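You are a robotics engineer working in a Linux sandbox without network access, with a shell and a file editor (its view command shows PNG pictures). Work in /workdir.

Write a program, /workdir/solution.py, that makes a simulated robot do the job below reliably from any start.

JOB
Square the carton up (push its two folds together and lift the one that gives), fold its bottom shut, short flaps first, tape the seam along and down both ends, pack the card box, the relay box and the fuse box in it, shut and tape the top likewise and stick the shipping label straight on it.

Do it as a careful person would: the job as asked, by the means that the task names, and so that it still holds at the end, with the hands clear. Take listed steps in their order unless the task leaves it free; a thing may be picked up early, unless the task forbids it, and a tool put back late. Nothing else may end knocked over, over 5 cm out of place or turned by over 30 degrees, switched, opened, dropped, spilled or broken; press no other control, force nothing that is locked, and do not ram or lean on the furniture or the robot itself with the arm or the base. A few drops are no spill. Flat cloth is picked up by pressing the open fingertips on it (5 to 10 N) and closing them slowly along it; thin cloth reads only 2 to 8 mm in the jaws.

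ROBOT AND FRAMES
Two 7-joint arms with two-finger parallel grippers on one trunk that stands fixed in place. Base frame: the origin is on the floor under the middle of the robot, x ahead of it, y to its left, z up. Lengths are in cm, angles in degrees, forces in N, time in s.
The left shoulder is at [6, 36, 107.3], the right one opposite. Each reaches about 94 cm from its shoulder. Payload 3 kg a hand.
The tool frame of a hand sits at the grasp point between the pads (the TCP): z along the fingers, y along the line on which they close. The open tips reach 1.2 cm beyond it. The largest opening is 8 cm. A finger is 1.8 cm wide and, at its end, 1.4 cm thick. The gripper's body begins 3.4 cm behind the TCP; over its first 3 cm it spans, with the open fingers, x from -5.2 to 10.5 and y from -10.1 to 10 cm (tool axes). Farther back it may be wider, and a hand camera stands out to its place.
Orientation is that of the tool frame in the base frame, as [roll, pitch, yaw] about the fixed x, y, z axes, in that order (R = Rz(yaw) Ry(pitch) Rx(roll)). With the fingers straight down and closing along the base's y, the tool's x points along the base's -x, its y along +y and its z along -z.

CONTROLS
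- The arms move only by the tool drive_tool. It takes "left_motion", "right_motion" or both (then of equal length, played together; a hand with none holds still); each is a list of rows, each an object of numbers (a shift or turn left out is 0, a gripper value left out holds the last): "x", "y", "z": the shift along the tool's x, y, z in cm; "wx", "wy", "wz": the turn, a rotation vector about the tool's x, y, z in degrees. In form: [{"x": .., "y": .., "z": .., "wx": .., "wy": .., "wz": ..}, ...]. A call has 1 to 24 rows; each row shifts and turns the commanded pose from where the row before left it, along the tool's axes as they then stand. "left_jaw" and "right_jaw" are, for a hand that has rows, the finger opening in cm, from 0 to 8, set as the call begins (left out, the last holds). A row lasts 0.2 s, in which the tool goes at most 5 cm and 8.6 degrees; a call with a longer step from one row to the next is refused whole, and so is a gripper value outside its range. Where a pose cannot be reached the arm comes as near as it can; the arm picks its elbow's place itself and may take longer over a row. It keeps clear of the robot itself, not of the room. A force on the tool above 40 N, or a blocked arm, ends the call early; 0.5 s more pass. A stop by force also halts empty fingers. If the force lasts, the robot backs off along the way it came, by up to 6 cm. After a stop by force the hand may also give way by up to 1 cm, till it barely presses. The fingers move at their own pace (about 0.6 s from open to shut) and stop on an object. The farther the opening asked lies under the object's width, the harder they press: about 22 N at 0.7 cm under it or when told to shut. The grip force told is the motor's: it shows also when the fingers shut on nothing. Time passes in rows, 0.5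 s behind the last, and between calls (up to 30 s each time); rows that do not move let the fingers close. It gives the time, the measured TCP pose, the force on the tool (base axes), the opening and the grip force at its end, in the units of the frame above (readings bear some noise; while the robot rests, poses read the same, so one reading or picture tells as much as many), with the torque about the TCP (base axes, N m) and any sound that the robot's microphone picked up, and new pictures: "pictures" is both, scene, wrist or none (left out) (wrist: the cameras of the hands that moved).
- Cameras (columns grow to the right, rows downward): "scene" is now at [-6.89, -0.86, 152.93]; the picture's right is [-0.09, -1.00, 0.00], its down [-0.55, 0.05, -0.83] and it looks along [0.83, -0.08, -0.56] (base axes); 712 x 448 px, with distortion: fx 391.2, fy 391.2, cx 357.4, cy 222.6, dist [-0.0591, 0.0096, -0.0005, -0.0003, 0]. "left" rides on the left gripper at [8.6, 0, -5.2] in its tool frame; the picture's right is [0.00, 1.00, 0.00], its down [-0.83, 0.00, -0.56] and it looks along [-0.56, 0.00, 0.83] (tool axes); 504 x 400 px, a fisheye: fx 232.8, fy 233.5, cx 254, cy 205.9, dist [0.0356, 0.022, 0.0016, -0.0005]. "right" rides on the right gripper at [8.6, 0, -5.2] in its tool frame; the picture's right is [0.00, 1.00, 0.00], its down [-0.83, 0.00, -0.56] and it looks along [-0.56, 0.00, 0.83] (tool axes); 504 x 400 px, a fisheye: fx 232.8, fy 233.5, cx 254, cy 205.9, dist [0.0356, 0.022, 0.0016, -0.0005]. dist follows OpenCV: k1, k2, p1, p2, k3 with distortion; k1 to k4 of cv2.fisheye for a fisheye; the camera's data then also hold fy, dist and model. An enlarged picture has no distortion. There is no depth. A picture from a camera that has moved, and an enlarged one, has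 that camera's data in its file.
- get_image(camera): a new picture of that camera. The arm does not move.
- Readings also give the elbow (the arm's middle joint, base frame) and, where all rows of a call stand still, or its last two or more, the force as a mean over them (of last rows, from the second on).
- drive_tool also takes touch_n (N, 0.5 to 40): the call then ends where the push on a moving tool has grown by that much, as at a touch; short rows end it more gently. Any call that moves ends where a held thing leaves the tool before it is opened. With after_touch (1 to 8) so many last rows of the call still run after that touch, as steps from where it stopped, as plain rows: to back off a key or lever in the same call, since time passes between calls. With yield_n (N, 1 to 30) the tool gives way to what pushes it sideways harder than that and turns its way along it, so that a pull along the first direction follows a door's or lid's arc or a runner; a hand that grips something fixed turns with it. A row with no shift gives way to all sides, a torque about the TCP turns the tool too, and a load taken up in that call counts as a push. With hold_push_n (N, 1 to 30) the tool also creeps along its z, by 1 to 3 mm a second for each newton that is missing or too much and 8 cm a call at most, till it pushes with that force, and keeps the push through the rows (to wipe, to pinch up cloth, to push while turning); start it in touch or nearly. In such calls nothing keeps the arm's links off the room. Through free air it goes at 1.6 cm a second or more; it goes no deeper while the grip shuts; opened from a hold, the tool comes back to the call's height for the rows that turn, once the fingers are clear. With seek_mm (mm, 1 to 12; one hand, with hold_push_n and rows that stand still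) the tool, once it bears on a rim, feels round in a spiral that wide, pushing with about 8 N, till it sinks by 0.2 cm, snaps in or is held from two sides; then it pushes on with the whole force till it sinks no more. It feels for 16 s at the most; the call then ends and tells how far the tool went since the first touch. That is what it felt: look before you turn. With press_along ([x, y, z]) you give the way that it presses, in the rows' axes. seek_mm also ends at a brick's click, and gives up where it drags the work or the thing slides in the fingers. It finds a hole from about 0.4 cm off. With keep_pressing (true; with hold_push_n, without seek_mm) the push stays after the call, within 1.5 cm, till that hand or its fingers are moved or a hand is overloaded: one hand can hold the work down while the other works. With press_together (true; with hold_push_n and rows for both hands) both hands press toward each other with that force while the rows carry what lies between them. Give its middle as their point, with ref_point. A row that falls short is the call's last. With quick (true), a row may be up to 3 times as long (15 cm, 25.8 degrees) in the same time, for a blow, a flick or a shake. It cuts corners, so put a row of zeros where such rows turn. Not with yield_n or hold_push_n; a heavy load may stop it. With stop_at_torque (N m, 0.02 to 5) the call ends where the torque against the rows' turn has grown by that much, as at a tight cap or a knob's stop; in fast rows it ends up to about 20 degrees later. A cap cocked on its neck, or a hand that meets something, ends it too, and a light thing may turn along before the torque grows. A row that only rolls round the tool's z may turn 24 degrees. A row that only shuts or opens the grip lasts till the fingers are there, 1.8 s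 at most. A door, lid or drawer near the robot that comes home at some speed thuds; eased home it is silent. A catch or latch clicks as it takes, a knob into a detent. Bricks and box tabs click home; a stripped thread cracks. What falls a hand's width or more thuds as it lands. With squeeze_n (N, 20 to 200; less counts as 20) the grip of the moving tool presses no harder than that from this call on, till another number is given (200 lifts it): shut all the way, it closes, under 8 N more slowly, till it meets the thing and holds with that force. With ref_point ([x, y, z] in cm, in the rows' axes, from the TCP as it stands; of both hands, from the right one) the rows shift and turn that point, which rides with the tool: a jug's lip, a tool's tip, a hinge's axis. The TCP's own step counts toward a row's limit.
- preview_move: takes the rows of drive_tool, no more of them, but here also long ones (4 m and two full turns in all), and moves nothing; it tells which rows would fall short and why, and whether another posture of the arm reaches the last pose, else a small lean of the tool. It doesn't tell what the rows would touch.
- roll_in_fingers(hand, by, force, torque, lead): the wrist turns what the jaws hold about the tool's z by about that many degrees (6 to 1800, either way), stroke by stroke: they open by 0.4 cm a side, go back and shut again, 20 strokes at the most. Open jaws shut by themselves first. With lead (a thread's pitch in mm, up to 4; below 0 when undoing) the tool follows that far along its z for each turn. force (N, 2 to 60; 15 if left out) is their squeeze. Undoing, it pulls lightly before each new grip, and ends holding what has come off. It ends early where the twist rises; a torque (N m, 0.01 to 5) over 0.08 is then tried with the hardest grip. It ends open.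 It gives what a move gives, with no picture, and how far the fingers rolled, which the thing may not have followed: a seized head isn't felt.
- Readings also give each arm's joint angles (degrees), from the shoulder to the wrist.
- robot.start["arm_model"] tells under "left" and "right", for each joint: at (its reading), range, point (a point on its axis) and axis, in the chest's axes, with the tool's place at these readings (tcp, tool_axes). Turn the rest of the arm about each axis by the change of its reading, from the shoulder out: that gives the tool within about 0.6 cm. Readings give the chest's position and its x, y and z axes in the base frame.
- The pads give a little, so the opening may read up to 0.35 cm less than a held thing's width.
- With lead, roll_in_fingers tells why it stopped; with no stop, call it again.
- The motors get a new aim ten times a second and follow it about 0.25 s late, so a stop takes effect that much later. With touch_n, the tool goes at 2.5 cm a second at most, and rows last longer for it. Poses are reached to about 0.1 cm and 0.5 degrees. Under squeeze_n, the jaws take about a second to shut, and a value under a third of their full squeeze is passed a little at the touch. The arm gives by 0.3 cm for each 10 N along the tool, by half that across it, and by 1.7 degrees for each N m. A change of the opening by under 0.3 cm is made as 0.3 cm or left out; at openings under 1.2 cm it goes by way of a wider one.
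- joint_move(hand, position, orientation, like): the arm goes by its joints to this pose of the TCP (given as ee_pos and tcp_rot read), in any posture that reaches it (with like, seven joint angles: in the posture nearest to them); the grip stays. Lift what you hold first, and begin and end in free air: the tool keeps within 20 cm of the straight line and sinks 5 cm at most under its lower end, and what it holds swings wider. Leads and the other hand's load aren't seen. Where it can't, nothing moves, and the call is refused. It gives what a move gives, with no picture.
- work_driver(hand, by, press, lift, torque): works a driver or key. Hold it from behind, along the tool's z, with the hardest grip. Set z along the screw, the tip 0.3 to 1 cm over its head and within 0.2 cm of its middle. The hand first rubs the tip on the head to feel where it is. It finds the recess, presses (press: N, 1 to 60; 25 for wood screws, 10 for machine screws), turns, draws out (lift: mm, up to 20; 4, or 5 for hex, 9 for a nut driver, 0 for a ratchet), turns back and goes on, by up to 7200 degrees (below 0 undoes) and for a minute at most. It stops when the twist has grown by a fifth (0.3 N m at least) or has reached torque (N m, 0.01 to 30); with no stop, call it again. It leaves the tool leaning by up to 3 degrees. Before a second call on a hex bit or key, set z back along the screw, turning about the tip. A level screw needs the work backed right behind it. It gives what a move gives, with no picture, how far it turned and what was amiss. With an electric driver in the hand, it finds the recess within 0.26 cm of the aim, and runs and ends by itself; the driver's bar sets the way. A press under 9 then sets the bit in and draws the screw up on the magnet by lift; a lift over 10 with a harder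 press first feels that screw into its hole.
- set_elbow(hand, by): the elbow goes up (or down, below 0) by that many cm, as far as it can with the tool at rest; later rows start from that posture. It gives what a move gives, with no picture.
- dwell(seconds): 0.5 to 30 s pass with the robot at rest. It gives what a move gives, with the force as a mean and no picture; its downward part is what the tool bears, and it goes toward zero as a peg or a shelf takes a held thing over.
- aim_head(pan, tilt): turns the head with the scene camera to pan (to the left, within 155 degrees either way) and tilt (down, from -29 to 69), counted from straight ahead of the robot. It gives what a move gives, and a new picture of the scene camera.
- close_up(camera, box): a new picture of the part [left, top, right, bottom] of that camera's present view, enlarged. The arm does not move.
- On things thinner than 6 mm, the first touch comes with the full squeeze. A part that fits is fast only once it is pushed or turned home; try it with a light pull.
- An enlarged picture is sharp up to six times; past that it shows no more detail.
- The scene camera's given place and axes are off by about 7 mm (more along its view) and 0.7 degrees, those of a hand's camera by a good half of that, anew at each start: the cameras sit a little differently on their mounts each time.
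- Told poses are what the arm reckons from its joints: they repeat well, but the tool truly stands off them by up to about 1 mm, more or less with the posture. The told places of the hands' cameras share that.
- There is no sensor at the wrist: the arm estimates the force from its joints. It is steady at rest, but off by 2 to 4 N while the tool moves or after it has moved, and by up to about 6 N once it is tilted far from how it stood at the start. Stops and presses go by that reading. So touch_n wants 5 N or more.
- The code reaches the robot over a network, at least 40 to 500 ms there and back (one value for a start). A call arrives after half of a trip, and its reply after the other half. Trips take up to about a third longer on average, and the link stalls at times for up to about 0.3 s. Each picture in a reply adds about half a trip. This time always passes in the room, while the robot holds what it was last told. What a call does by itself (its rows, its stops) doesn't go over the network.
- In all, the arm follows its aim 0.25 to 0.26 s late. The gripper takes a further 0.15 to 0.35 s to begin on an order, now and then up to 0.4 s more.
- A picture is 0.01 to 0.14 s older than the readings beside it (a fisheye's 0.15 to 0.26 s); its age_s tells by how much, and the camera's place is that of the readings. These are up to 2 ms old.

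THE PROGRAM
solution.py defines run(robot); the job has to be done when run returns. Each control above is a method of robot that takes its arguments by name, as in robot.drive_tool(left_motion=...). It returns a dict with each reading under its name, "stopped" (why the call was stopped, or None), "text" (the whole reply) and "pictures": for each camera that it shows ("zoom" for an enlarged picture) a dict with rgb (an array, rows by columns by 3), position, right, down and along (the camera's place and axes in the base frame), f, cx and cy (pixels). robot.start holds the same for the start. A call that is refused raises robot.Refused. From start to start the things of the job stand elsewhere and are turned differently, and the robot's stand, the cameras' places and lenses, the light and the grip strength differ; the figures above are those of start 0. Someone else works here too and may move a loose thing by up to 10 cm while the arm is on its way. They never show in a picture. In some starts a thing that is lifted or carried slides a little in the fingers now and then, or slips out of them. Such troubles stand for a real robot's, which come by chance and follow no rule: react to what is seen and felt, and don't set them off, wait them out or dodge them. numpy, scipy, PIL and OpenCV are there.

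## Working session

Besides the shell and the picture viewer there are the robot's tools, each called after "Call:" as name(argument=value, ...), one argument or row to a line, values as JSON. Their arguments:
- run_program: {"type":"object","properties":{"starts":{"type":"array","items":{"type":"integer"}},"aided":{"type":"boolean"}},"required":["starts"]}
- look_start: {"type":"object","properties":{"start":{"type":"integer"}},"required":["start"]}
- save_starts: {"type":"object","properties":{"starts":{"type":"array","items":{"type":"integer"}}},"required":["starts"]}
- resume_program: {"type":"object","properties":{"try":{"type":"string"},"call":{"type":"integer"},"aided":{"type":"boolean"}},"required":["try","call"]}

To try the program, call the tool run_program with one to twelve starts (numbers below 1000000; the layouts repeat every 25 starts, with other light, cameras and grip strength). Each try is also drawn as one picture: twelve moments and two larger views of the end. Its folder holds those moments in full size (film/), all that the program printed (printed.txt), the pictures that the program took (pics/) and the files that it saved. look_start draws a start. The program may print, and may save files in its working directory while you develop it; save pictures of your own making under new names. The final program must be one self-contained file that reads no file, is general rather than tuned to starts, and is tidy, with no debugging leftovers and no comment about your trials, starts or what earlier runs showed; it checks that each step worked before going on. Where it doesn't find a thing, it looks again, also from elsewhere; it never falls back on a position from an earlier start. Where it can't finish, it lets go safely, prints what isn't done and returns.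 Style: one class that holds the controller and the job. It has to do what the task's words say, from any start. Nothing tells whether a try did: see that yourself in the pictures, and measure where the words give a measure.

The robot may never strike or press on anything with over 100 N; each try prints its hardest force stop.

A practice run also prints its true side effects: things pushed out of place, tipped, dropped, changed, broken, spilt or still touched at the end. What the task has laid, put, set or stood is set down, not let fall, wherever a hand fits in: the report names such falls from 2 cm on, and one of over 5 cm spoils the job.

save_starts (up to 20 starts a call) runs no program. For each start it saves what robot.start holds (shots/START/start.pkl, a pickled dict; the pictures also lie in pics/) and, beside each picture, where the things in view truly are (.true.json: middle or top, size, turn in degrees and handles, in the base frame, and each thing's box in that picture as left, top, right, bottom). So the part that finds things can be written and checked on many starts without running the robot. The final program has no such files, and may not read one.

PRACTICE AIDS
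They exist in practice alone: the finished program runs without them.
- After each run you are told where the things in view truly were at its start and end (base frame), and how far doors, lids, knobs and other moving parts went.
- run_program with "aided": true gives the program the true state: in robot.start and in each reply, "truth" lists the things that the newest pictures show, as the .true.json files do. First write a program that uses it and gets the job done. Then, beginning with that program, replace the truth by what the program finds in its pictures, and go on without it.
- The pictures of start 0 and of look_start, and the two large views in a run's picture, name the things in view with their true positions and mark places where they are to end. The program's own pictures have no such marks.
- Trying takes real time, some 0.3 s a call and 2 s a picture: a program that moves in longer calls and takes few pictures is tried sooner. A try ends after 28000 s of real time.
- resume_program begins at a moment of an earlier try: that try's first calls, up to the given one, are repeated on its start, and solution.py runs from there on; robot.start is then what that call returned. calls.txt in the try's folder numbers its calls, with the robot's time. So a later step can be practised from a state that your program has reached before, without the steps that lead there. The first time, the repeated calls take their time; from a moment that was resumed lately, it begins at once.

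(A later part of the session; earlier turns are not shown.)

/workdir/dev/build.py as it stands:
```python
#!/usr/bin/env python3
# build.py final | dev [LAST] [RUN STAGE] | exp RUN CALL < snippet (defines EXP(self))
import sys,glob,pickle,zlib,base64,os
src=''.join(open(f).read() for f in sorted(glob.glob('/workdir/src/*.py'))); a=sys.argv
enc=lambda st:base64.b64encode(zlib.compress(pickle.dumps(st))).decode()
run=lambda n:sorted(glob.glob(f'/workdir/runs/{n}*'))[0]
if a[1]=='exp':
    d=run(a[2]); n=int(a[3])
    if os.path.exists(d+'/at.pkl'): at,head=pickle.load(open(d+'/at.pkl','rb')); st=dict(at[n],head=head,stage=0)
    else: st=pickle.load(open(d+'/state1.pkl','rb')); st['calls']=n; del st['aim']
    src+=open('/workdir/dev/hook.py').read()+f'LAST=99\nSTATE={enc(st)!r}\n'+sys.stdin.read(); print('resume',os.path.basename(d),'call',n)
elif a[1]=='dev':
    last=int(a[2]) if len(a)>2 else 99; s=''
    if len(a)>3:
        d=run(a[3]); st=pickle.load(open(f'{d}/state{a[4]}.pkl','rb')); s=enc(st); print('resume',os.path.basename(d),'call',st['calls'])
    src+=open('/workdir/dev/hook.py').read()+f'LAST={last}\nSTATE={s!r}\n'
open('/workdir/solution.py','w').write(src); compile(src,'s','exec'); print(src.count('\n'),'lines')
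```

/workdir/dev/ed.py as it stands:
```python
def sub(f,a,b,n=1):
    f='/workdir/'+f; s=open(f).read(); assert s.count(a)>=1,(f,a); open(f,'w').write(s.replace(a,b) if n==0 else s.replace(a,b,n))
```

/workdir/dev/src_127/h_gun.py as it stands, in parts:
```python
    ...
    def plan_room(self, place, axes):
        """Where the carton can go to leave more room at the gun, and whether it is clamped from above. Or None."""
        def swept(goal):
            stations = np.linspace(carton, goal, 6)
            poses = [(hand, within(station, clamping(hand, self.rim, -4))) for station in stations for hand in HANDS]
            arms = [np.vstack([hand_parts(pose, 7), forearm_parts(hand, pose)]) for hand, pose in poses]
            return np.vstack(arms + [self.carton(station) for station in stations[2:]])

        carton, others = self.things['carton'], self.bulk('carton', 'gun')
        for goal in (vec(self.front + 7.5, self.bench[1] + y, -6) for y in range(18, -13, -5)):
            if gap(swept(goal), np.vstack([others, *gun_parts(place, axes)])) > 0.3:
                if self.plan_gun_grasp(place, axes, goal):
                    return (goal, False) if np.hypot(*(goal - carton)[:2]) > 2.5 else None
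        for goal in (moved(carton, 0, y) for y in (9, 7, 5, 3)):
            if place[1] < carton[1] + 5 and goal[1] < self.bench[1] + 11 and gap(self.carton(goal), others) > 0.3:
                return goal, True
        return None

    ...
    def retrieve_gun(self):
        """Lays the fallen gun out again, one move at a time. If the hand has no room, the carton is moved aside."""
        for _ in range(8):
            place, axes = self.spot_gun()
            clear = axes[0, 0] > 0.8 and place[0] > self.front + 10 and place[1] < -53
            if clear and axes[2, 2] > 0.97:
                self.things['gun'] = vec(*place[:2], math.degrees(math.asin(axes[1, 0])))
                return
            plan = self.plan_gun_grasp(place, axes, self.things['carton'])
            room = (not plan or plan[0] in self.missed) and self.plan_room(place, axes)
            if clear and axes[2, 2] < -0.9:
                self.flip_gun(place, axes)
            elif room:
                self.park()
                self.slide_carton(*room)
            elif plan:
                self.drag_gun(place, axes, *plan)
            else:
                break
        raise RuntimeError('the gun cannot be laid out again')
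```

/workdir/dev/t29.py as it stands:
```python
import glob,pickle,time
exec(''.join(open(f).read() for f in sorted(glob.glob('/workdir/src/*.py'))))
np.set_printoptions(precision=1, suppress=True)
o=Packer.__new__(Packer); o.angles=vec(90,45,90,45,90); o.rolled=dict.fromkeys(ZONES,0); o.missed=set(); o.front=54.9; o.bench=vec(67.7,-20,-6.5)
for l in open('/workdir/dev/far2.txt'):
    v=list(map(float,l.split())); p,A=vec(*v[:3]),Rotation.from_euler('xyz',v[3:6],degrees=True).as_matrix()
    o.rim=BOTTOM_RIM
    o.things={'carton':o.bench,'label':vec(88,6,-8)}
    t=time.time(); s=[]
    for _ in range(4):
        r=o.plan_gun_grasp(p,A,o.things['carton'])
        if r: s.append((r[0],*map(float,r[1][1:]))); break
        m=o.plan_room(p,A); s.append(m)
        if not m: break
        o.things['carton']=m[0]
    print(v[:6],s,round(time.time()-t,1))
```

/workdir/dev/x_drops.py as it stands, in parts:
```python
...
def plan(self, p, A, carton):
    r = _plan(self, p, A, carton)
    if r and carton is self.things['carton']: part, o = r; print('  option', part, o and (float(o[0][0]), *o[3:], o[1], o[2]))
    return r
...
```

```bash
cd /workdir && for s in 108 111 0 4 6 9 13 19; do echo "--- $s"; grep -E "^DROP|spot #|option|slide|^Trouble|RETRIEVED" runs/127_start$s/dev.txt | grep -v "test drop" | grep -v "do not get beside" | uniq | sed -E 's/ true .*//; s/np.float64//g; s/ +/ /g' | tr '\n' ';' | sed 's/DROP/\nDROP/g' | cut -c1-620; echo; done | grep -vE "^$" | awk 'length>260 || /^---/'
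```

```text
--- 108
DROP side row 4 of 6 call 259; spot #275 [ 95.4 -14.2 77. ] [ -0. 1. -130.]; slide [62. -2. -6.] False; spot #307 [ 95.3 -14.3 77. ] [ -0. 1. -130.]; option roller (14.15, 0, 0, 0, 0, 0.3, -32);Trouble: stopped in row 7 (right hand): the held thing left the tool; the commanded pose is now the measured one; spot #328 [ 93.8 -16.1 77.1] [ -1. 1. -125.]; option roller (14.15, 0, 0, 0, 0, 0.3, -32);Trouble: stopped in row 13 (right hand): the held thing left the tool; the commanded pose is now the measured one; spot #349 [ 88.3 -25.7 77. ] [ 0. 1. -120.]; option handle (-6.0, -10, 180, 0, 22, (0.2), 0); spot #382 [ 6
DROP out row 23 of 24 call 675; spot #692 [ 84.9 -37.3 78.9] [-90. -21. 175.]; option roll (3.68, -20, 0, 90, 0, 3.8, 0); spot #713 [ 68.9 -60. 78.9] [-90. -21. 175.]; option handle (-8.0, -20, 0, 90, 0, (0.2), 0); spot #736 [ 67.7 -62. 77. ] [ -2. -0. -50.]; option handle (-8.0, 0, 0, 0, 0, (0.2), 0); spot #757 [ 68.6 -60.1 77. ] [ 0. -0. -15.];RETRIEVED gun 136 s;
DROP side row 4 of 7 call 777; spot #794 [ 82.1 -43.1 78.9] [-90. -21. 88.]; option handle (-8.0, -20, 0, 90, 0, (0.2), 0); spot #817 [ 67.8 -62.2 77. ] [ -2. -0. -52.]; option handle (-8.0, 0, 0, 0, 0, (0.2), 0); spot #838 [ 68.8 -60.1 77. ] [ 0. -0. -15.];RETRIEVED gun 100 s;
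--- 111
DROP side row 2 of 7 call 263; spot #279 [ 96.3 -30.8 81.3] [ -89. 15. -161.]; option roller (14.15, 20, 90, 90, 0, 0.3, 0);Trouble: the gun is not in the hand; spot #300 [ 95.3 -31.2 82. ] [ -89. 25. -160.]; option roller (14.15, 20, 270, 90, 0, 1, 0); slide [62. -7. -6.] False; spot #332 [ 95.3 -31.2 82. ] [ -89. 25. -161.]; option roll (3.68, 0, 0, 90, 0, 3.8, 0); spot #354 [ 69.2 -60. 81.7] [ -89. 26. -160.]; option handle (-8.0, 30, 180, 90, 0, (0.2), 0); spot #376 [ 66.4 -63.4 77. ] [-1. -1. -4.];RETRIEVED gun 162 s; slide [ 68. -20. -7.] False;Trouble: stopped in row 6 (right hand): the held thing left the
DROP out row 17 of 24 call 763; spot #780 [ 78.9 -38. 79. ] [-90. -21. 174.]; option handle (-8.0, -30, 0, 90, 0, (0.2), 0); spot #803 [ 67.4 -63.9 77. ] [ 0. -0. -40.]; option handle (-8.0, 0, 0, 0, 0, (0.2), 0); spot #824 [ 68.9 -60.2 77. ] [ -1. -1. -15.];RETRIEVED gun 100 s;
--- 0
DROP side row 4 of 7 call 304; spot #320 [ 97.5 -27.5 82. ] [ -90. 31. -177.]; slide [62. -2. -6.] False; spot #352 [ 97.5 -27.4 82. ] [ -90. 31. -177.]; option roll (3.68, 0, 0, 90, 0, 3.8, 0); spot #374 [ 75.2 -59.5 78.9] [ -90. -21. -177.]; option handle (-8.0, -30, 0, 90, 0, (0.2), 0); spot #397 [ 66.8 -64.4 76.9] [ 0. -0. -29.];RETRIEVED gun 174 s; slide [ 68. -20. -7.] False;
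DROP out row 19 of 24 call 668; spot #685 [ 84.2 -37.5 78.9] [-90. -21. 176.]; option roll (3.68, -20, 0, 90, 0, 3.8, 0); spot #706 [ 68.7 -60. 78.8] [-90. -21. 176.]; option handle (-8.0, -20, 0, 90, 0, (0.2), 0); spot #729 [ 66.8 -63.6 76.9] [ -3. -1. -41.]; option handle (-8.0, 0, 0, 0, 0, (0.2), 0); spot #750 [ 68.8 -60.1 76.9] [ 1. -0. -16.];RETRIEVED gun 150 s;
DROP side row 4 of 7 call 770; spot #787 [ 84. -44.1 78.8] [-91. -21. 93.]; option handle (-8.0, -20, 0, 90, 0, (0.2), 0); spot #810 [ 68.4 -61.8 76.9] [ -3. -1. -44.]; option handle (-8.0, 0, 0, 0, 0, (0.2), 0); spot #831 [ 68.9 -60.1 76.9] [ 0. -1. -16.];RETRIEVED gun 110 s;
--- 4
DROP out row 13 of 24 call 204; spot #221 [ 87.5 -39.6 79. ] [ -91. -22. -176.]; option roll (3.68, -20, 0, 90, 0, 3.8, 0); spot #242 [ 68.9 -60.1 79. ] [ -90. -21. -177.]; option handle (-8.0, -20, 0, 90, 0, (0.2), 0); spot #265 [ 67.1 -63.1 76.9] [ -1. -0. -42.]; option handle (-8.0, 0, 0, 0, 0, (0.2), 0); spot #286 [ 68.8 -60.1 76.9] [ -0. -1. -15.];RETRIEVED gun 143 s; slide [ 68. -20. -6.] False;
DROP side row 6 of 7 call 325; spot #342 [ 97.7 -20.7 82.1] [ -89. 28. -177.]; slide [62. -2. -6.] False; spot #374 [ 97.7 -20.6 81.9] [ -90. 30. -177.]; option roll (3.68, 0, 0, 90, 0, 3.8, 0); spot #396 [ 74.7 -59.8 79. ] [ -90. -21. -178.]; option handle (-8.0, -30, 0, 90, 0, (0.2), 0); spot #419 [ 66.7 -64.1 76.9] [ -0. -0. -34.];RETRIEVED gun 162 s; slide [ 68. -20. -6.] False;
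DROP side row 5 of 7 call 753; spot #770 [ 79.9 -40.4 78.9] [-90. -21. 82.]; option handle (-8.0, -20, 0, 90, 0, (0.2), 0); spot #792 [ 68.2 -62. 77. ] [ -2. -0. -47.]; option handle (-8.0, 0, 0, 0, 0, (0.2), 0); spot #813 [ 68.8 -60.2 76.9] [ -1. -1. -15.];RETRIEVED gun 99 s; slide [ 68. -20. -6.] False;
--- 6
DROP side row 2 of 7 call 282; spot #299 [ 94.8 -29.2 82.5] [ -91. 36. -170.]; option roller (14.15, 10, 270, 90, -35, 0.3, 0);Trouble: the gun is not in the hand; spot #320 [ 94.1 -29.3 82.8] [ -91. 49. -174.]; option handle (-6.0, 10, 0, 90, 0, (0.2), 0);Trouble: a hand fell short; spot #350 [ 89.6 -46.2 76.8] [-180. -4. 136.]; option roller (14.15, 0, 0, 180, 0, 0.3, -32); spot #371 [ 71.3 -53.9 76.6] [179. -3. 158.]; option handle (-8.0, 0, 0, 180, 0, (0.2), 0); spot #393 [ 69.1 -59.7 76.6] [180. -3. -15.]; option handle (-8.0, 0, 0, 180, 0, (0.2), 0); spot #417 [ 69.4 -58.3 77. ] [ 1. -0. -15.];RETRIEVED gun
DROP out row 19 of 24 call 684; spot #701 [ 79.6 -37.4 79. ] [-91. -21. 165.]; option handle (-8.0, -30, 0, 90, 0, (0.2), 0); spot #724 [ 67.5 -63.4 76.8] [ -1. -1. -40.]; option handle (-8.0, 0, 0, 0, 0, (0.2), 0); spot #745 [ 69. -59.9 76.9] [ 1. -0. -15.];RETRIEVED gun 120 s;
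DROP side row 5 of 7 call 765; spot #782 [ 80.1 -41.4 79. ] [-90. -21. 83.]; option handle (-8.0, -20, 0, 90, 0, (0.2), 0); spot #804 [ 66.8 -63.4 76.8] [ -1. -1. -41.]; option handle (-8.0, 0, 0, 0, 0, (0.2), 0); spot #825 [ 69.1 -59.9 76.9] [ 1. -0. -15.];RETRIEVED gun 113 s;
--- 9
DROP side row 4 of 7 call 281; spot #309 [ 99.5 -17.1 79. ] [ -90. -21. -130.]; slide [62. -7. -6.] False; spot #341 [ 99.5 -17.2 79.1] [ -91. -21. -130.]; option roller (14.15, -50, 90, 90, 0, 0.3, 0);Trouble: stopped in row 24 (right hand): the held thing left the tool; the commanded pose is now the measured one; spot #362 [ 82.7 -40.1 79. ] [ -89. -21. -128.]; option handle (-8.0, -10, 180, 90, 22, (0.2), 0);Trouble: stopped in row 8 (right hand): the arm was blocked (forearm on something outside); the commanded pose is now the measured one; spot #381 [ 82.6 -40.1 79. ] [ -89. -21. -128.]; option roller (14.15
DROP side row 5 of 7 call 792; spot #809 [ 85.9 -43.3 78.9] [-91. -21. 95.]; option handle (-8.0, -20, 0, 90, -22, (0.2), 0); spot #830 [ 67.3 -60.4 78.9] [-91. -21. 101.]; option handle (-8.0, -20, 0, 90, 0, (0.2), 0); spot #852 [ 66.4 -64.4 76.9] [ 0. -1. -35.];RETRIEVED gun 100 s;
--- 13
DROP out row 10 of 24 call 302; spot #319 [ 67.7 -56.8 78.9] [-91. -21. 110.]; option handle (-8.0, -20, 0, 90, 0, (0.2), 0); spot #341 [ 68.4 -61.7 77. ] [ -3. -0. -46.]; option handle (-8.0, 0, 0, 0, 0, (0.2), 0); spot #362 [ 68.9 -60. 77. ] [ -1. -1. -15.];RETRIEVED gun 95 s; slide [ 68. -20. -6.] False;
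DROP side row 5 of 7 call 402; spot #418 [ 97.6 -23.4 82.3] [-85. 26. 167.]; slide [62. -2. -6.] False; spot #450 [ 97.9 -23.3 81.8] [-94. 29. 168.]; option roll (3.68, 0, 0, 90, 0, 3.8, 0); spot #472 [ 69.3 -57.9 81.7] [ -90. 26. -178.]; option handle (-8.0, 30, 0, 90, 0, (0.2), 0); spot #495 [ 66.3 -62.5 77. ] [-2. -1. 1.];RETRIEVED gun 163 s; slide [ 68. -20. -6.] False;Trouble: stopped in row 22 (right hand): the held thing left the tool; the commanded pose is now the measured one;RETRIEVED fuse box 0 s; slide [ 68. -20. -6.] False; raised #815 [('traced', 1852), ('tape', 1417), ('slide', 1929), ('slide_carto
--- 19
DROP side row 5 of 7 call 270; spot #286 [100.3 -21.9 81.4] [ -90. 20. -174.]; slide [63. -2. -6.] False; spot #318 [100.3 -21.9 81.5] [ -90. 20. -174.]; option roll (3.68, -20, 0, 90, 0, 3.8, 0); spot #340 [ 74. -59.3 79. ] [ -90. -21. -173.]; option handle (-8.0, -20, 0, 90, 0, (0.2), 0); spot #363 [ 66.8 -64.6 77. ] [ 1. -1. -37.]; option handle (-8.0, 0, 0, 0, 0, (0.2), 0); spot #384 [ 69.1 -60. 77. ] [ -0. -1. -15.];RETRIEVED gun 208 s; slide [ 68. -20. -7.] False;
DROP side row 1 of 7 call 711; spot #728 [ 90.3 -31.3 79. ] [ -90. -21. -163.]; option roller (14.15, -20, 90, 90, 0, 0.3, 0);Trouble: stopped in row 9 (right hand): the held thing left the tool; the commanded pose is now the measured one; spot #749 [ 86.9 -36.7 79. ] [ -90. -21. -162.]; option roll (3.68, -20, 0, 90, 0, 3.8, 0); spot #770 [ 69.2 -60. 78.9] [ -89. -21. -163.]; option handle (-8.0, -10, 180, 90, 0, (0.2), 0); spot #792 [ 67.7 -63.2 77. ] [ 1. -0. -39.]; option handle (-8.0, 0, 0, 0, 0, (0.2), 0); spot #813 [ 69.1 -60. 77. ] [ -0. -1. -15.];RETRIEVED gun 142 s;
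```

```bash
cd /workdir && cat > /tmp/e.py <<'E'
exec(open('/workdir/dev/ed.py').read())
sub('src/h_gun.py',"self.bench[1] + y, -6) for y","self.bench[1] + y, 14) for y")
sub('src/h_gun.py',"room = (not plan or plan[0] in self.missed) and","room = (not plan or plan[0] in {'roller', *self.missed}) and")
s=open('dev/t29.py').read()
s=s.replace("        if r: s.append((r[0],*map(float,r[1][1:]))); break\n        m=o.plan_room(p,A); s.append(m)\n        if not m: break","        m=(not r or r[0]=='roller') and o.plan_room(p,A)\n        if not m: s.append(r and (r[0],*map(float,r[1][1:]))); break\n        s.append(m)")
open('dev/t29.py','w').write(s)
E
python3 /tmp/e.py; python3 dev/t29.py | sed 's/array//g' | cut -c1-200; sed 's/far2.txt/far_poses.txt/' dev/t29.py > /tmp/t.py; echo; python3 /tmp/t.py | sed 's/array//g' | cut -c1-200
```

```text
[97.5, -27.5, 82.0, -90.0, 31.0, -177.0] [(([62.4, -2. , 14. ]), False), ('roll', 3.8, 0.0, 0.0, 0.0, 90.0, 0.0)] 0.6
[97.5, -27.4, 82.0, -90.0, 31.0, -177.0] [(([62.4, -2. , 14. ]), False), ('roll', 3.8, 0.0, 0.0, 0.0, 90.0, 0.0)] 0.6
[84.2, -37.5, 78.9, -90.0, -21.0, 176.0] [(([ 68.7, -11.1,  -6.5]), True), ('roll', 3.8, 0.0, -20.0, 0.0, 90.0, 0.0)] 0.6
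[84.0, -44.1, 78.8, -91.0, -21.0, 93.0] [('handle', 0.2, 0.0, -20.0, 0.0, 90.0, 0.0)] 0.0
[95.4, -14.2, 77.0, -0.0, 1.0, -130.0] [(([62.4, -2. , 14. ]), False), ('roller', 0.3, -32.0, 0.0, 0.0, 0.0, 0.0)] 0.4
[95.3, -14.3, 77.0, -0.0, 1.0, -130.0] [(([62.4, -2. , 14. ]), False), ('roller', 0.3, -32.0, 0.0, 0.0, 0.0, 0.0)] 0.4
[93.8, -16.1, 77.1, -1.0, 1.0, -125.0] [(([62.4, -2. , 14. ]), False), ('roller', 0.3, -32.0, 0.0, 0.0, 0.0, 0.0)] 0.4
[88.3, -25.7, 77.0, 0.0, 1.0, -120.0] [(([62.4, -2. , 14. ]), False), ('handle', 0.2, 0.0, -10.0, 180.0, 0.0, 22.0)] 0.2
[84.9, -37.3, 78.9, -90.0, -21.0, 175.0] [(([ 68.7, -11.1,  -6.5]), True), ('roll', 3.8, 0.0, -20.0, 0.0, 90.0, 0.0)] 0.6
[82.1, -43.1, 78.9, -90.0, -21.0, 88.0] [('handle', 0.2, 0.0, -20.0, 0.0, 90.0, 0.0)] 0.0
[96.3, -30.8, 81.3, -89.0, 15.0, -161.0] [(([62.4, -2. , 14. ]), False), ('roll', 3.8, 0.0, -10.0, 0.0, 90.0, 0.0)] 0.4
[95.3, -31.2, 82.0, -89.0, 25.0, -160.0] [(([62.4, -2. , 14. ]), False), ('roll', 3.8, 0.0, 0.0, 0.0, 90.0, 0.0)] 0.4
[95.3, -31.2, 82.0, -89.0, 25.0, -161.0] [(([62.4, -2. , 14. ]), False), ('roll', 3.8, 0.0, 0.0, 0.0, 90.0, 0.0)] 0.4
[88.0, -33.3, 77.0, 2.0, 0.0, -168.0] [(([62.4, -2. , 14. ]), False), ('handle', 0.2, 0.0, -20.0, 0.0, 0.0, 0.0)] 0.5
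[88.0, -33.3, 77.0, 1.0, 1.0, -169.0] [(([62.4, -2. , 14. ]), False), ('handle', 0.2, 0.0, -20.0, 0.0, 0.0, 0.0)] 0.5
[78.9, -38.0, 79.0, -90.0, -21.0, 174.0] [('handle', 0.2, 0.0, -30.0, 0.0, 90.0, -22.0)] 0.1
[81.6, -32.4, 82.7, -91.0, 48.0, -122.0] [('handle', 0.2, 0.0, 0.0, 180.0, 90.0, -22.0)] 0.1
[97.6, -23.4, 82.3, -85.0, 26.0, 167.0] [(([62.4, -2. , 14. ]), False), ('roll', 3.8, 0.0, -10.0, 0.0, 90.0, 0.0)] 0.5
[97.9, -23.3, 81.8, -94.0, 29.0, 168.0] [(([62.4, -2. , 14. ]), False), ('roll', 3.8, 0.0, 0.0, 0.0, 90.0, 0.0)] 0.5
[100.3, -21.9, 81.4, -90.0, 20.0, -174.0] [(([62.4, -2. , 14. ]), False), ('roll', 3.8, 0.0, -20.0, 0.0, 90.0, 0.0)] 0.6
[100.3, -21.9, 81.5, -90.0, 20.0, -174.0] [(([62.4, -2. , 14. ]), False), ('roll', 3.8, 0.0, -20.0, 0.0, 90.0, 0.0)] 0.6
[90.3, -31.3, 79.0, -90.0, -21.0, -163.0] [(([62.4, -2. , 14. ]), False), ('roller', 0.3, 0.0, -20.0, 90.0, 90.0, 0.0)] 1.0
[86.9, -36.7, 79.0, -90.0, -21.0, -162.0] [(([62.4, -2. , 14. ]), False), ('roll', 3.8, 0.0, -20.0, 0.0, 90.0, 0.0)] 0.7
[87.5, -39.6, 79.0, -91.0, -22.0, -176.0] [('roll', 3.8, 0.0, -20.0, 0.0, 90.0, 0.0)] 0.2
[97.7, -20.7, 82.1, -89.0, 28.0, -177.0] [(([62.4, -2. , 14. ]), False), ('roll', 3.8, 0.0, -10.0, 0.0, 90.0, 0.0)] 0.6
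[97.7, -20.6, 81.9, -90.0, 30.0, -177.0] [(([62.4, -2. , 14. ]), False), ('roll', 3.8, 0.0, 0.0, 0.0, 90.0, 0.0)] 0.7
[79.9, -40.4, 78.9, -90.0, -21.0, 82.0] [('handle', 0.2, 0.0, -20.0, 0.0, 90.0, 0.0)] 0.0
[94.8, -29.2, 82.5, -91.0, 36.0, -170.0] [(([62.4, -2. , 14. ]), False), ('roll', 3.8, 0.0, 10.0, 0.0, 90.0, 0.0)] 0.6
[94.1, -29.3, 82.8, -91.0, 49.0, -174.0] [('handle', 0.2, 0.0, 0.0, 0.0, 90.0, -22.0)] 0.1
[89.6, -46.2, 76.8, -180.0, -4.0, 136.0] [(([62.4, -2. , 14. ]), False), ('roller', 0.3, -32.0, 0.0, 0.0, 180.0, 0.0)] 0.5
[79.6, -37.4, 79.0, -91.0, -21.0, 165.0] [('handle', 0.2, 0.0, -30.0, 0.0, 90.0, -22.0)] 0.1
[80.1, -41.4, 79.0, -90.0, -21.0, 83.0] [('handle', 0.2, 0.0, -20.0, 0.0, 90.0, 0.0)] 0.0
[99.5, -17.1, 79.0, -90.0, -21.0, -130.0] [(([62.4, -2. , 14. ]), False), ('roller', 0.3, 0.0, -50.0, 90.0, 90.0, 0.0)] 0.8
[99.5, -17.2, 79.1, -91.0, -21.0, -130.0] [(([62.4, -2. , 14. ]), False), ('roller', 0.3, 0.0, -50.0, 90.0, 90.0, 0.0)] 0.8
[82.7, -40.1, 79.0, -89.0, -21.0, -128.0] [(([62.4, -2. , 14. ]), False), ('handle', 0.2, 0.0, -10.0, 180.0, 90.0, 22.0)] 0.5
[82.6, -40.1, 79.0, -89.0, -21.0, -128.0] [(([62.4, -2. , 14. ]), False), ('handle', 0.2, 0.0, -10.0, 180.0, 90.0, 22.0)] 0.5
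[80.9, -42.8, 79.0, -89.0, -21.0, -128.0] [(([62.4, -2. , 14. ]), False), ('handle', 0.2, 0.0, -10.0, 180.0, 90.0, 22.0)] 0.5
[85.9, -43.3, 78.9, -91.0, -21.0, 95.0] [('handle', 0.2, 0.0, -20.0, 0.0, 90.0, -22.0)] 0.0

[71.8, -1.2, 79.6, -166.0, 20.0, 165.0] [None] 1.1
[84.2, -42.5, 76.6, 179.0, -4.0, -99.0] [(([62.4, -2. , 14. ]), False), ('roller', 0.3, -32.0, 0.0, 0.0, 180.0, 22.0)] 0.9
[85.7, -39.6, 76.4, 178.0, -3.0, -105.0] [(([62.4, -2. , 14. ]), False), ('roller', 0.3, -32.0, 0.0, 0.0, 180.0, 22.0)] 0.6
[86.6, -45.7, 76.5, 176.0, -4.0, -129.0] [(([62.4, -2. , 14. ]), False), ('roller', 0.3, 0.0, -10.0, 180.0, 180.0, 0.0)] 0.5
[86.7, -50.7, 76.5, 177.0, -3.0, -148.0] [(([62.4, -2. , 14. ]), False), ('roller', 0.3, -32.0, 0.0, 0.0, 180.0, 0.0)] 0.5
[87.1, -32.1, 76.8, 180.0, -3.0, -126.0] [(([62.4, -2. , 14. ]), False), ('roller', 0.3, -32.0, 0.0, 0.0, 180.0, 0.0)] 0.5
[87.1, -38.4, 76.8, -176.0, -4.0, -126.0] [(([62.4, -2. , 14. ]), False), ('roller', 0.3, -32.0, -10.0, 0.0, 180.0, 0.0)] 0.5
[87.4, -26.0, 76.8, 178.0, -2.0, -80.0] [(([62.4, -2. , 14. ]), False), ('roller', 1.7, 0.0, 0.0, 0.0, 180.0, 35.0)] 1.2
[87.7, -51.7, 76.6, -180.0, -4.0, -157.0] [(([62.4, -2. , 14. ]), False), ('roller', 0.3, -32.0, 0.0, 180.0, 180.0, 0.0)] 0.4
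[87.7, -52.3, 76.7, -179.0, -5.0, -149.0] [(([62.4, -2. , 14. ]), False), ('roller', 0.3, -32.0, 0.0, 0.0, 180.0, 0.0)] 0.4
[88.1, -33.2, 78.9, -90.0, -21.0, -125.0] [(([62.4, -2. , 14. ]), False), ('roller', 0.3, 0.0, -20.0, 90.0, 90.0, 0.0)] 1.0
[88.5, -23.2, 79.1, -92.0, -23.0, 173.0] [(([ 68.7, -11.1,  -6.5]), True), (([62.4, -2. , 14. ]), False), ('roller', 0.3, 0.0, -20.0, 270.0, 90.0, 0.0)] 1.6
[89.3, -44.2, 76.7, 176.0, -3.0, -132.0] [(([62.4, -2. , 14. ]), False), ('roller', 0.3, 0.0, -20.0, 180.0, 180.0, 0.0)] 0.4
[89.6, -34.1, 76.7, 178.0, -5.0, -88.0] [(([62.4, -2. , 14. ]), False), ('roller', 1.7, -32.0, 20.0, 180.0, 180.0, 35.0)] 0.9
[89.7, -48.9, 76.6, 179.0, -4.0, -151.0] [(([62.4, -2. , 14. ]), False), ('roller', 0.3, -32.0, 0.0, 180.0, 180.0, 0.0)] 0.4
[90.3, -26.6, 76.4, 176.0, -3.0, -98.0] [(([62.4, -2. , 14. ]), False), ('roller', 1.7, -32.0, 0.0, 0.0, 180.0, 35.0)] 0.8
[90.3, -34.0, 76.6, 179.0, -3.0, -96.0] [(([62.4, -2. , 14. ]), False), ('roller', 1.7, 0.0, 0.0, 0.0, 180.0, 35.0)] 0.7
[90.3, -6.4, 81.4, 44.0, -15.0, 60.0] [(([62.4, -2. , 14. ]), False), ('handle', 0.2, 0.0, 10.0, 0.0, 0.0, -35.0)] 0.2
[90.5, -26.8, 76.8, 177.0, -4.0, -101.0] [(([62.4, -2. , 14. ]), False), ('roller', 1.0, -32.0, 20.0, 180.0, 180.0, 22.0)] 0.6
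[90.5, -6.7, 81.5, 51.0, -16.0, 58.0] [(([62.4, -2. , 14. ]), False), ('handle', 0.2, 0.0, 20.0, 0.0, 0.0, -35.0)] 0.2
[90.7, -34.1, 76.6, 177.0, -3.0, -100.0] [(([62.4, -2. , 14. ]), False), ('roller', 1.7, 0.0, 0.0, 0.0, 180.0, 35.0)] 0.7
[91.0, -41.2, 76.7, 178.0, -3.0, -121.0] [(([62.4, -2. , 14. ]), False), ('roller', 0.3, -32.0, 0.0, 0.0, 180.0, 22.0)] 0.4
[91.3, -31.9, 76.8, -179.0, -3.0, -118.0] [(([62.4, -2. , 14. ]), False), ('roller', 0.3, -32.0, 0.0, 0.0, 180.0, 22.0)] 0.4
[92.0, -8.1, 82.1, 111.0, -19.0, 57.0] [(([62.4, -2. , 14. ]), False), ('handle', 0.2, 0.0, 0.0, 0.0, -90.0, -22.0)] 0.3
[92.1, -7.9, 82.2, 114.0, -19.0, 57.0] [(([62.4, -2. , 14. ]), False), ('handle', 0.2, 0.0, 0.0, 0.0, -90.0, -22.0)] 0.3
[92.7, -7.3, 79.1, -131.0, -17.0, 57.0] [(([62.4, -2. , 14. ]), False), ('handle', 0.2, 0.0, 20.0, 0.0, 180.0, -35.0)] 0.2
[92.9, -38.8, 76.6, 177.0, -3.0, -129.0] [(([62.4, -2. , 14. ]), False), ('roller', 0.3, -32.0, 0.0, 0.0, 180.0, 22.0)] 0.4
[95.5, -17.2, 78.5, 98.0, 1.0, -5.0] [(([ 68.7, -11.1,  -6.5]), True), None] 5.7
[95.7, -15.4, 77.5, -3.0, 1.0, -4.0] [(([62.4, -2. , 14. ]), False), ('handle', 0.2, 0.0, 10.0, 0.0, 0.0, 22.0)] 0.3
[100.5, -36.1, 78.1, -171.0, 6.0, -83.0] [(([ 68.7, -11.1,  -6.5]), True), None] 2.8
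[101.5, -35.8, 76.7, 179.0, -1.0, -93.0] [(([ 68.7, -11.1,  -6.5]), True), None] 2.8
[101.5, -35.8, 76.9, -179.0, -1.0, -92.0] [(([ 68.7, -11.1,  -6.5]), True), None] 2.8
```

```bash
cd /workdir && python3 dev/build.py dev 13 && cat dev/x_drops.py >> solution.py && echo "SEED = 4" >> solution.py; awk 'length>120{print FILENAME": "FNR}' src/*.py
```

```text
1897 lines
```

Call:
run_program(
  starts=[13,9,6,111,19,0],
  aided=true,
)

```text
start 13: the program ran to its end; ended at 1467 s after 817 calls; force stops 0; side effects: none; picture: runs/128_start13/film.png
truly, at the start (base frame, cm): carton middle [72.1, -26.8, 74.2], turned -94.0 degrees; card box middle [66.4, -5.6, 75.8], turned 1.0 degrees; carton inside top [67.6, -26.5, 82.8], turned -94.0 degrees; relay box middle [69.1, 5.4, 75.4], turned 78.0 degrees; fuse box middle [66.5, 18.8, 75.6], turned -103.0 degrees; shipping label middle [86.2, -3.9, 81.5], turned -100.0 degrees; carton left bottom flap middle [63.3, -22.7, 74.9], turned to 0.0 degrees (shut 90.0, open 0.0); carton front bottom flap middle [62.7, -26.2, 74.2], turned to 0.0 degrees (shut 90.0, open 0.0); carton back bottom flap middle [61.5, -43.1, 75.2], turned to 0.0 degrees (shut 90.0, open 0.0); carton right bottom flap middle [61.7, -46.6, 74.5], turned to -0.0 degrees (shut 90.0, open 0.0); carton left wall middle [72.3, -23.3, 74.9], turned to 2.0 degrees (shut 90.0, open 0.0); label feeder middle [88.8, -4.4, 77.7], turned -100.0 degrees; carton back wall middle [70.9, -43.8, 75.2], turned to 178.0 degrees (shut 90.0, open 0.0)
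truly, at the end (base frame, cm): carton middle [69.0, -11.2, 79.2], turned -6.0 degrees; shipping label middle [86.2, -3.9, 81.5], turned -100.0 degrees; red tape gun middle [68.9, -60.0, 76.9], turned -15.0 degrees
truly, parts that move: carton left bottom flap turns from 90 (shut) to 0 (open) degrees: 0 at the start, 0 to 165.4 on the way, 89.7 at the end; carton front bottom flap turns from 90 (shut) to 0 (open) degrees: 0 at the start, 0 to 90.2 on the way, 90 at the end; carton back bottom flap turns from 90 (shut) to 0 (open) degrees: 0 at the start, -0.2 to 90.3 on the way, 90 at the end; carton right bottom flap turns from 90 (shut) to 0 (open) degrees: -0 at the start, -0.2 to 167.5 on the way, 89.7 at the end; carton left wall turns from 90 (shut) to 0 (open) degrees: 2 at the start, 2 to 133.9 on the way, 87.8 at the end; carton back wall turns from 90 (shut) to 0 (open) degrees: 178 at the start, 46.1 to 178 on the way, 92.2 at the end; carton back top flap turns from 90 (shut) to 0 (open) degrees: 0 at the start, -90.8 to 90.1 on the way, 90 at the end; carton front top flap turns from 90 (shut) to 0 (open) degrees: 0 at the start, -90.4 to 90.3 on the way, 90.2 at the end
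end at stage 13
drops 4 recovered 4

start 9: the program ran to its end; ended at 1491 s after 797 calls; force stops 0; side effects: none; picture: runs/128_start9/film.png
truly, at the start (base frame, cm): carton middle [73.8, -28.5, 74.2], turned -90.0 degrees; card box middle [77.2, -8.1, 75.8], turned 92.0 degrees; carton inside top [69.3, -28.5, 82.8], turned -90.0 degrees; relay box middle [82.1, 9.9, 75.4], turned -93.0 degrees; fuse box middle [64.1, 5.9, 75.6], turned -100.0 degrees; shipping label middle [86.8, -4.0, 81.5], turned -90.0 degrees; carton left bottom flap middle [64.8, -25.0, 74.9], turned to 0.0 degrees (shut 90.0, open 0.0); carton front bottom flap middle [64.4, -28.5, 74.2], turned to 0.0 degrees (shut 90.0, open 0.0); carton back bottom flap middle [64.4, -45.5, 75.2], turned to 0.0 degrees (shut 90.0, open 0.0); carton right bottom flap middle [64.8, -49.0, 74.5], turned to -0.0 degrees (shut 90.0, open 0.0); carton left wall middle [73.8, -25.0, 74.9], turned to 2.0 degrees (shut 90.0, open 0.0); carton back wall middle [73.8, -45.5, 75.2], turned to 178.0 degrees (shut 90.0, open 0.0); carton left top flap middle [82.8, -25.0, 74.9], turned to 0.0 degrees (shut 90.0, open 0.0); carton front top flap middle [83.2, -28.5, 74.2], turned to 0.0 degrees (shut 90.0, open 0.0)
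truly, at the end (base frame, cm): carton middle [69.1, -11.4, 79.2], turned -8.0 degrees; shipping label middle [86.8, -4.0, 81.5], turned -90.0 degrees; red tape gun middle [66.7, -64.2, 76.9], turned -36.0 degrees
truly, parts that move: carton left bottom flap turns from 90 (shut) to 0 (open) degrees: 0 at the start, 0 to 165.1 on the way, 89.8 at the end; carton front bottom flap turns from 90 (shut) to 0 (open) degrees: 0 at the start, 0 to 90.3 on the way, 90 at the end; carton back bottom flap turns from 90 (shut) to 0 (open) degrees: 0 at the start, -0.2 to 90.3 on the way, 90 at the end; carton right bottom flap turns from 90 (shut) to 0 (open) degrees: -0 at the start, -0 to 170.4 on the way, 89.7 at the end; carton left wall turns from 90 (shut) to 0 (open) degrees: 2 at the start, 2 to 133.5 on the way, 87.9 at the end; carton back wall turns from 90 (shut) to 0 (open) degrees: 178 at the start, 46.5 to 178 on the way, 92.1 at the end; carton left top flap turns from 90 (shut) to 0 (open) degrees: 0 at the start, 0 to 126.7 on the way, 90 at the end; carton front top flap turns from 90 (shut) to 0 (open) degrees: 0 at the start, -90.9 to 90.3 on the way, 90.2 at the end
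end at stage 13
drops 4 recovered 4

start 6: the program ran to its end; ended at 1917 s after 904 calls; force stops 0; side effects: none; picture: runs/128_start6/film.png
truly, at the start (base frame, cm): carton middle [66.1, -23.3, 74.2], turned -87.0 degrees; card box middle [70.3, -0.7, 75.8], turned 2.0 degrees; carton inside top [61.6, -23.5, 82.8], turned -87.0 degrees; relay box middle [67.5, 24.6, 75.4], turned -122.0 degrees; fuse box middle [62.8, 9.2, 75.6], turned -171.0 degrees; shipping label middle [88.3, 2.1, 81.5], turned -55.0 degrees; carton back bottom flap middle [57.7, -40.7, 75.2], turned to 0.0 degrees (shut 90.0, open 0.0); carton back wall middle [67.0, -40.2, 75.2], turned to 178.0 degrees (shut 90.0, open 0.0); carton front bottom flap middle [56.7, -23.8, 74.2], turned to 0.0 degrees (shut 90.0, open 0.0); carton left bottom flap middle [56.9, -20.3, 74.9], turned to 0.0 degrees (shut 90.0, open 0.0); carton left wall middle [65.9, -19.8, 74.9], turned to 2.0 degrees (shut 90.0, open 0.0); carton back top flap middle [76.4, -39.7, 75.2], turned to 0.0 degrees (shut 90.0, open 0.0); carton front top flap middle [75.5, -22.7, 74.2], turned to 0.0 degrees (shut 90.0, open 0.0); carton left top flap middle [74.9, -19.3, 74.9], turned to 0.0 degrees (shut 90.0, open 0.0); label feeder middle [90.5, 3.6, 77.7], turned -55.0 degrees
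truly, at the end (base frame, cm): carton middle [68.5, -11.4, 79.2], turned -7.0 degrees; shipping label middle [88.3, 2.1, 81.5], turned -55.0 degrees; red tape gun middle [69.0, -60.0, 76.9], turned -15.0 degrees
truly, parts that move: carton back bottom flap turns from 90 (shut) to 0 (open) degrees: 0 at the start, 0 to 90.3 on the way, 90 at the end; carton back wall turns from 90 (shut) to 0 (open) degrees: 178 at the start, 46.9 to 178 on the way, 92.1 at the end; carton front bottom flap turns from 90 (shut) to 0 (open) degrees: 0 at the start, 0 to 90.3 on the way, 90 at the end; carton left bottom flap turns from 90 (shut) to 0 (open) degrees: 0 at the start, 0 to 165.5 on the way, 89.7 at the end; carton left wall turns from 90 (shut) to 0 (open) degrees: 2 at the start, 2 to 133.1 on the way, 87.9 at the end; carton back top flap turns from 90 (shut) to 0 (open) degrees: 0 at the start, -92 to 90.3 on the way, 90 at the end; carton front top flap turns from 90 (shut) to 0 (open) degrees: 0 at the start, -91.3 to 90.3 on the way, 90.3 at the end; carton left top flap turns from 90 (shut) to 0 (open) degrees: 0 at the start, -1.5 to 127.4 on the way, 90 at the end
end at stage 13
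drops 4 recovered 4

start 111: the program ran to its end; ended at 1540 s after 866 calls; force stops 0; side effects: none; picture: runs/128_start111/film.png
truly, at the start (base frame, cm): carton middle [66.0, -20.0, 74.2], turned -87.0 degrees; card box middle [71.7, 1.0, 75.8], turned 16.0 degrees; carton inside top [61.5, -20.2, 82.8], turned -87.0 degrees; relay box middle [68.7, 9.6, 75.4], turned 0.0 degrees; fuse box middle [68.4, 19.4, 75.6], turned -36.0 degrees; shipping label middle [89.3, 9.4, 81.5], turned -70.0 degrees; carton back bottom flap middle [57.4, -37.4, 75.2], turned to 0.0 degrees (shut 90.0, open 0.0); carton back wall middle [66.8, -36.9, 75.2], turned to 178.0 degrees (shut 90.0, open 0.0); carton right bottom flap middle [58.0, -40.8, 74.5], turned to -0.0 degrees (shut 90.0, open 0.0); carton back top flap middle [76.1, -36.5, 75.2], turned to 0.0 degrees (shut 90.0, open 0.0); carton front bottom flap middle [56.6, -20.4, 74.2], turned to 0.0 degrees (shut 90.0, open 0.0); carton left bottom flap middle [56.8, -16.9, 74.9], turned to 0.0 degrees (shut 90.0, open 0.0); carton left wall middle [65.8, -16.4, 74.9], turned to 2.0 degrees (shut 90.0, open 0.0); label feeder middle [91.7, 10.3, 77.7], turned -70.0 degrees; carton front top flap middle [75.4, -19.5, 74.2], turned to 0.0 degrees (shut 90.0, open 0.0); carton left top flap middle [74.8, -16.0, 74.9], turned to 0.0 degrees (shut 90.0, open 0.0)
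truly, at the end (base frame, cm): carton middle [69.0, -11.5, 79.2], turned -6.0 degrees; shipping label middle [89.3, 9.4, 81.5], turned -70.0 degrees; red tape gun middle [67.4, -62.1, 76.9], turned 16.0 degrees
truly, parts that move: carton back bottom flap turns from 90 (shut) to 0 (open) degrees: 0 at the start, -0.3 to 90.1 on the way, 90 at the end; carton back wall turns from 90 (shut) to 0 (open) degrees: 178 at the start, 46.1 to 178 on the way, 92.2 at the end; carton right bottom flap turns from 90 (shut) to 0 (open) degrees: -0 at the start, -0 to 172 on the way, 89.7 at the end; carton back top flap turns from 90 (shut) to 0 (open) degrees: 0 at the start, -91.1 to 90.2 on the way, 89.9 at the end; carton front bottom flap turns from 90 (shut) to 0 (open) degrees: 0 at the start, 0 to 90.3 on the way, 90.1 at the end; carton left bottom flap turns from 90 (shut) to 0 (open) degrees: 0 at the start, 0 to 163.9 on the way, 89.8 at the end; carton left wall turns from 90 (shut) to 0 (open) degrees: 2 at the start, 2 to 133.9 on the way, 87.8 at the end; carton front top flap turns from 90 (shut) to 0 (open) degrees: 0 at the start, -90.9 to 90.3 on the way, 90.2 at the end
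end at stage 13
drops 4 recovered 4

start 19: the program ran to its end; ended at 1549 s after 849 calls; force stops 0; side effects: none; picture: runs/128_start19/film.png
truly, at the start (base frame, cm): carton middle [76.1, -31.2, 74.2], turned -111.0 degrees; card box middle [65.1, -10.3, 75.8], turned 6.0 degrees; carton inside top [71.9, -29.6, 82.8], turned -111.0 degrees; relay box middle [63.2, -0.8, 75.4], turned -20.0 degrees; fuse box middle [74.0, 15.2, 75.6], turned -116.0 degrees; shipping label middle [86.6, -4.7, 81.5], turned -70.0 degrees; carton back bottom flap middle [61.3, -43.8, 75.2], turned to 0.0 degrees (shut 90.0, open 0.0); carton right bottom flap middle [60.5, -47.2, 74.5], turned to -0.0 degrees (shut 90.0, open 0.0); label feeder middle [89.0, -3.9, 77.7], turned -70.0 degrees; carton front bottom flap middle [67.3, -27.9, 74.2], turned to 0.0 degrees (shut 90.0, open 0.0); carton left bottom flap middle [68.9, -24.7, 74.9], turned to 0.0 degrees (shut 90.0, open 0.0); carton back wall middle [70.1, -47.1, 75.2], turned to 178.0 degrees (shut 90.0, open 0.0)
truly, at the end (base frame, cm): carton middle [68.6, -11.3, 79.2], turned -7.0 degrees; shipping label middle [86.6, -4.7, 81.5], turned -70.0 degrees; red tape gun middle [66.9, -62.8, 76.9], turned -24.0 degrees
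truly, parts that move: carton back bottom flap turns from 90 (shut) to 0 (open) degrees: 0 at the start, -0.3 to 90.3 on the way, 90 at the end; carton right bottom flap turns from 90 (shut) to 0 (open) degrees: -0 at the start, -0.1 to 168.1 on the way, 89.7 at the end; carton front bottom flap turns from 90 (shut) to 0 (open) degrees: 0 at the start, 0 to 90.3 on the way, 90 at the end; carton left bottom flap turns from 90 (shut) to 0 (open) degrees: 0 at the start, -0.2 to 165.5 on the way, 89.7 at the end; carton back wall turns from 90 (shut) to 0 (open) degrees: 178 at the start, 45.8 to 178 on the way, 92.2 at the end; carton back top flap turns from 90 (shut) to 0 (open) degrees: 0 at the start, -91.6 to 90.3 on the way, 90.1 at the end; carton left wall turns from 90 (shut) to 0 (open) degrees: 2 at the start, 2 to 134.2 on the way, 87.8 at the end; carton front top flap turns from 90 (shut) to 0 (open) degrees: 0 at the start, -91.5 to 90.3 on the way, 90.2 at the end
end at stage 13
drops 4 recovered 4

start 0: the program ran to its end; ended at 1700 s after 883 calls; force stops 1, the hardest at 40 N; side effects: none; picture: runs/128_start0/film.png
truly, at the start (base frame, cm): card box middle [64.8, 27.5, 75.8], turned 29.0 degrees; carton inside top [72.0, -17.6, 82.8], turned -99.0 degrees; relay box middle [69.8, 1.3, 75.4], turned -180.0 degrees; fuse box middle [68.4, 10.9, 75.6], turned 76.0 degrees; shipping label middle [84.0, 4.9, 81.5], turned -79.0 degrees; carton back bottom flap middle [64.4, -33.5, 75.2], turned to 0.0 degrees (shut 90.0, open 0.0); carton front bottom flap middle [67.1, -16.8, 74.2], turned to 0.0 degrees (shut 90.0, open 0.0); carton right bottom flap middle [64.2, -37.0, 74.5], turned to -0.0 degrees (shut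 90.0, open 0.0); carton left bottom flap middle [68.1, -13.3, 74.9], turned to 0.0 degrees (shut 90.0, open 0.0); carton back wall middle [73.6, -35.0, 75.2], turned to 178.0 degrees (shut 90.0, open 0.0); carton left wall middle [77.0, -14.8, 74.9], turned to 2.0 degrees (shut 90.0, open 0.0); label feeder middle [86.5, 5.4, 77.7], turned -79.0 degrees
truly, at the end (base frame, cm): carton middle [68.9, -11.7, 79.2], turned -8.0 degrees; shipping label middle [84.0, 4.9, 81.5], turned -79.0 degrees; red tape gun middle [67.1, -63.9, 76.9], turned -36.0 degrees
truly, parts that move: carton back bottom flap turns from 90 (shut) to 0 (open) degrees: 0 at the start, -0.3 to 90.3 on the way, 90 at the end; carton front bottom flap turns from 90 (shut) to 0 (open) degrees: 0 at the start, 0 to 90.3 on the way, 90 at the end; carton right bottom flap turns from 90 (shut) to 0 (open) degrees: -0 at the start, -0.1 to 166.8 on the way, 89.7 at the end; carton left bottom flap turns from 90 (shut) to 0 (open) degrees: 0 at the start, 0 to 167.8 on the way, 89.7 at the end; carton back wall turns from 90 (shut) to 0 (open) degrees: 178 at the start, 46 to 178 on the way, 92.1 at the end; carton left wall turns from 90 (shut) to 0 (open) degrees: 2 at the start, 2 to 134 on the way, 87.9 at the end; carton back top flap turns from 90 (shut) to 0 (open) degrees: 0 at the start, -90.4 to 90.3 on the way, 89.9 at the end; carton front top flap turns from 90 (shut) to 0 (open) degrees: 0 at the start, -90.5 to 90.3 on the way, 90.1 at the end
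end at stage 13
drops 4 recovered 4
```

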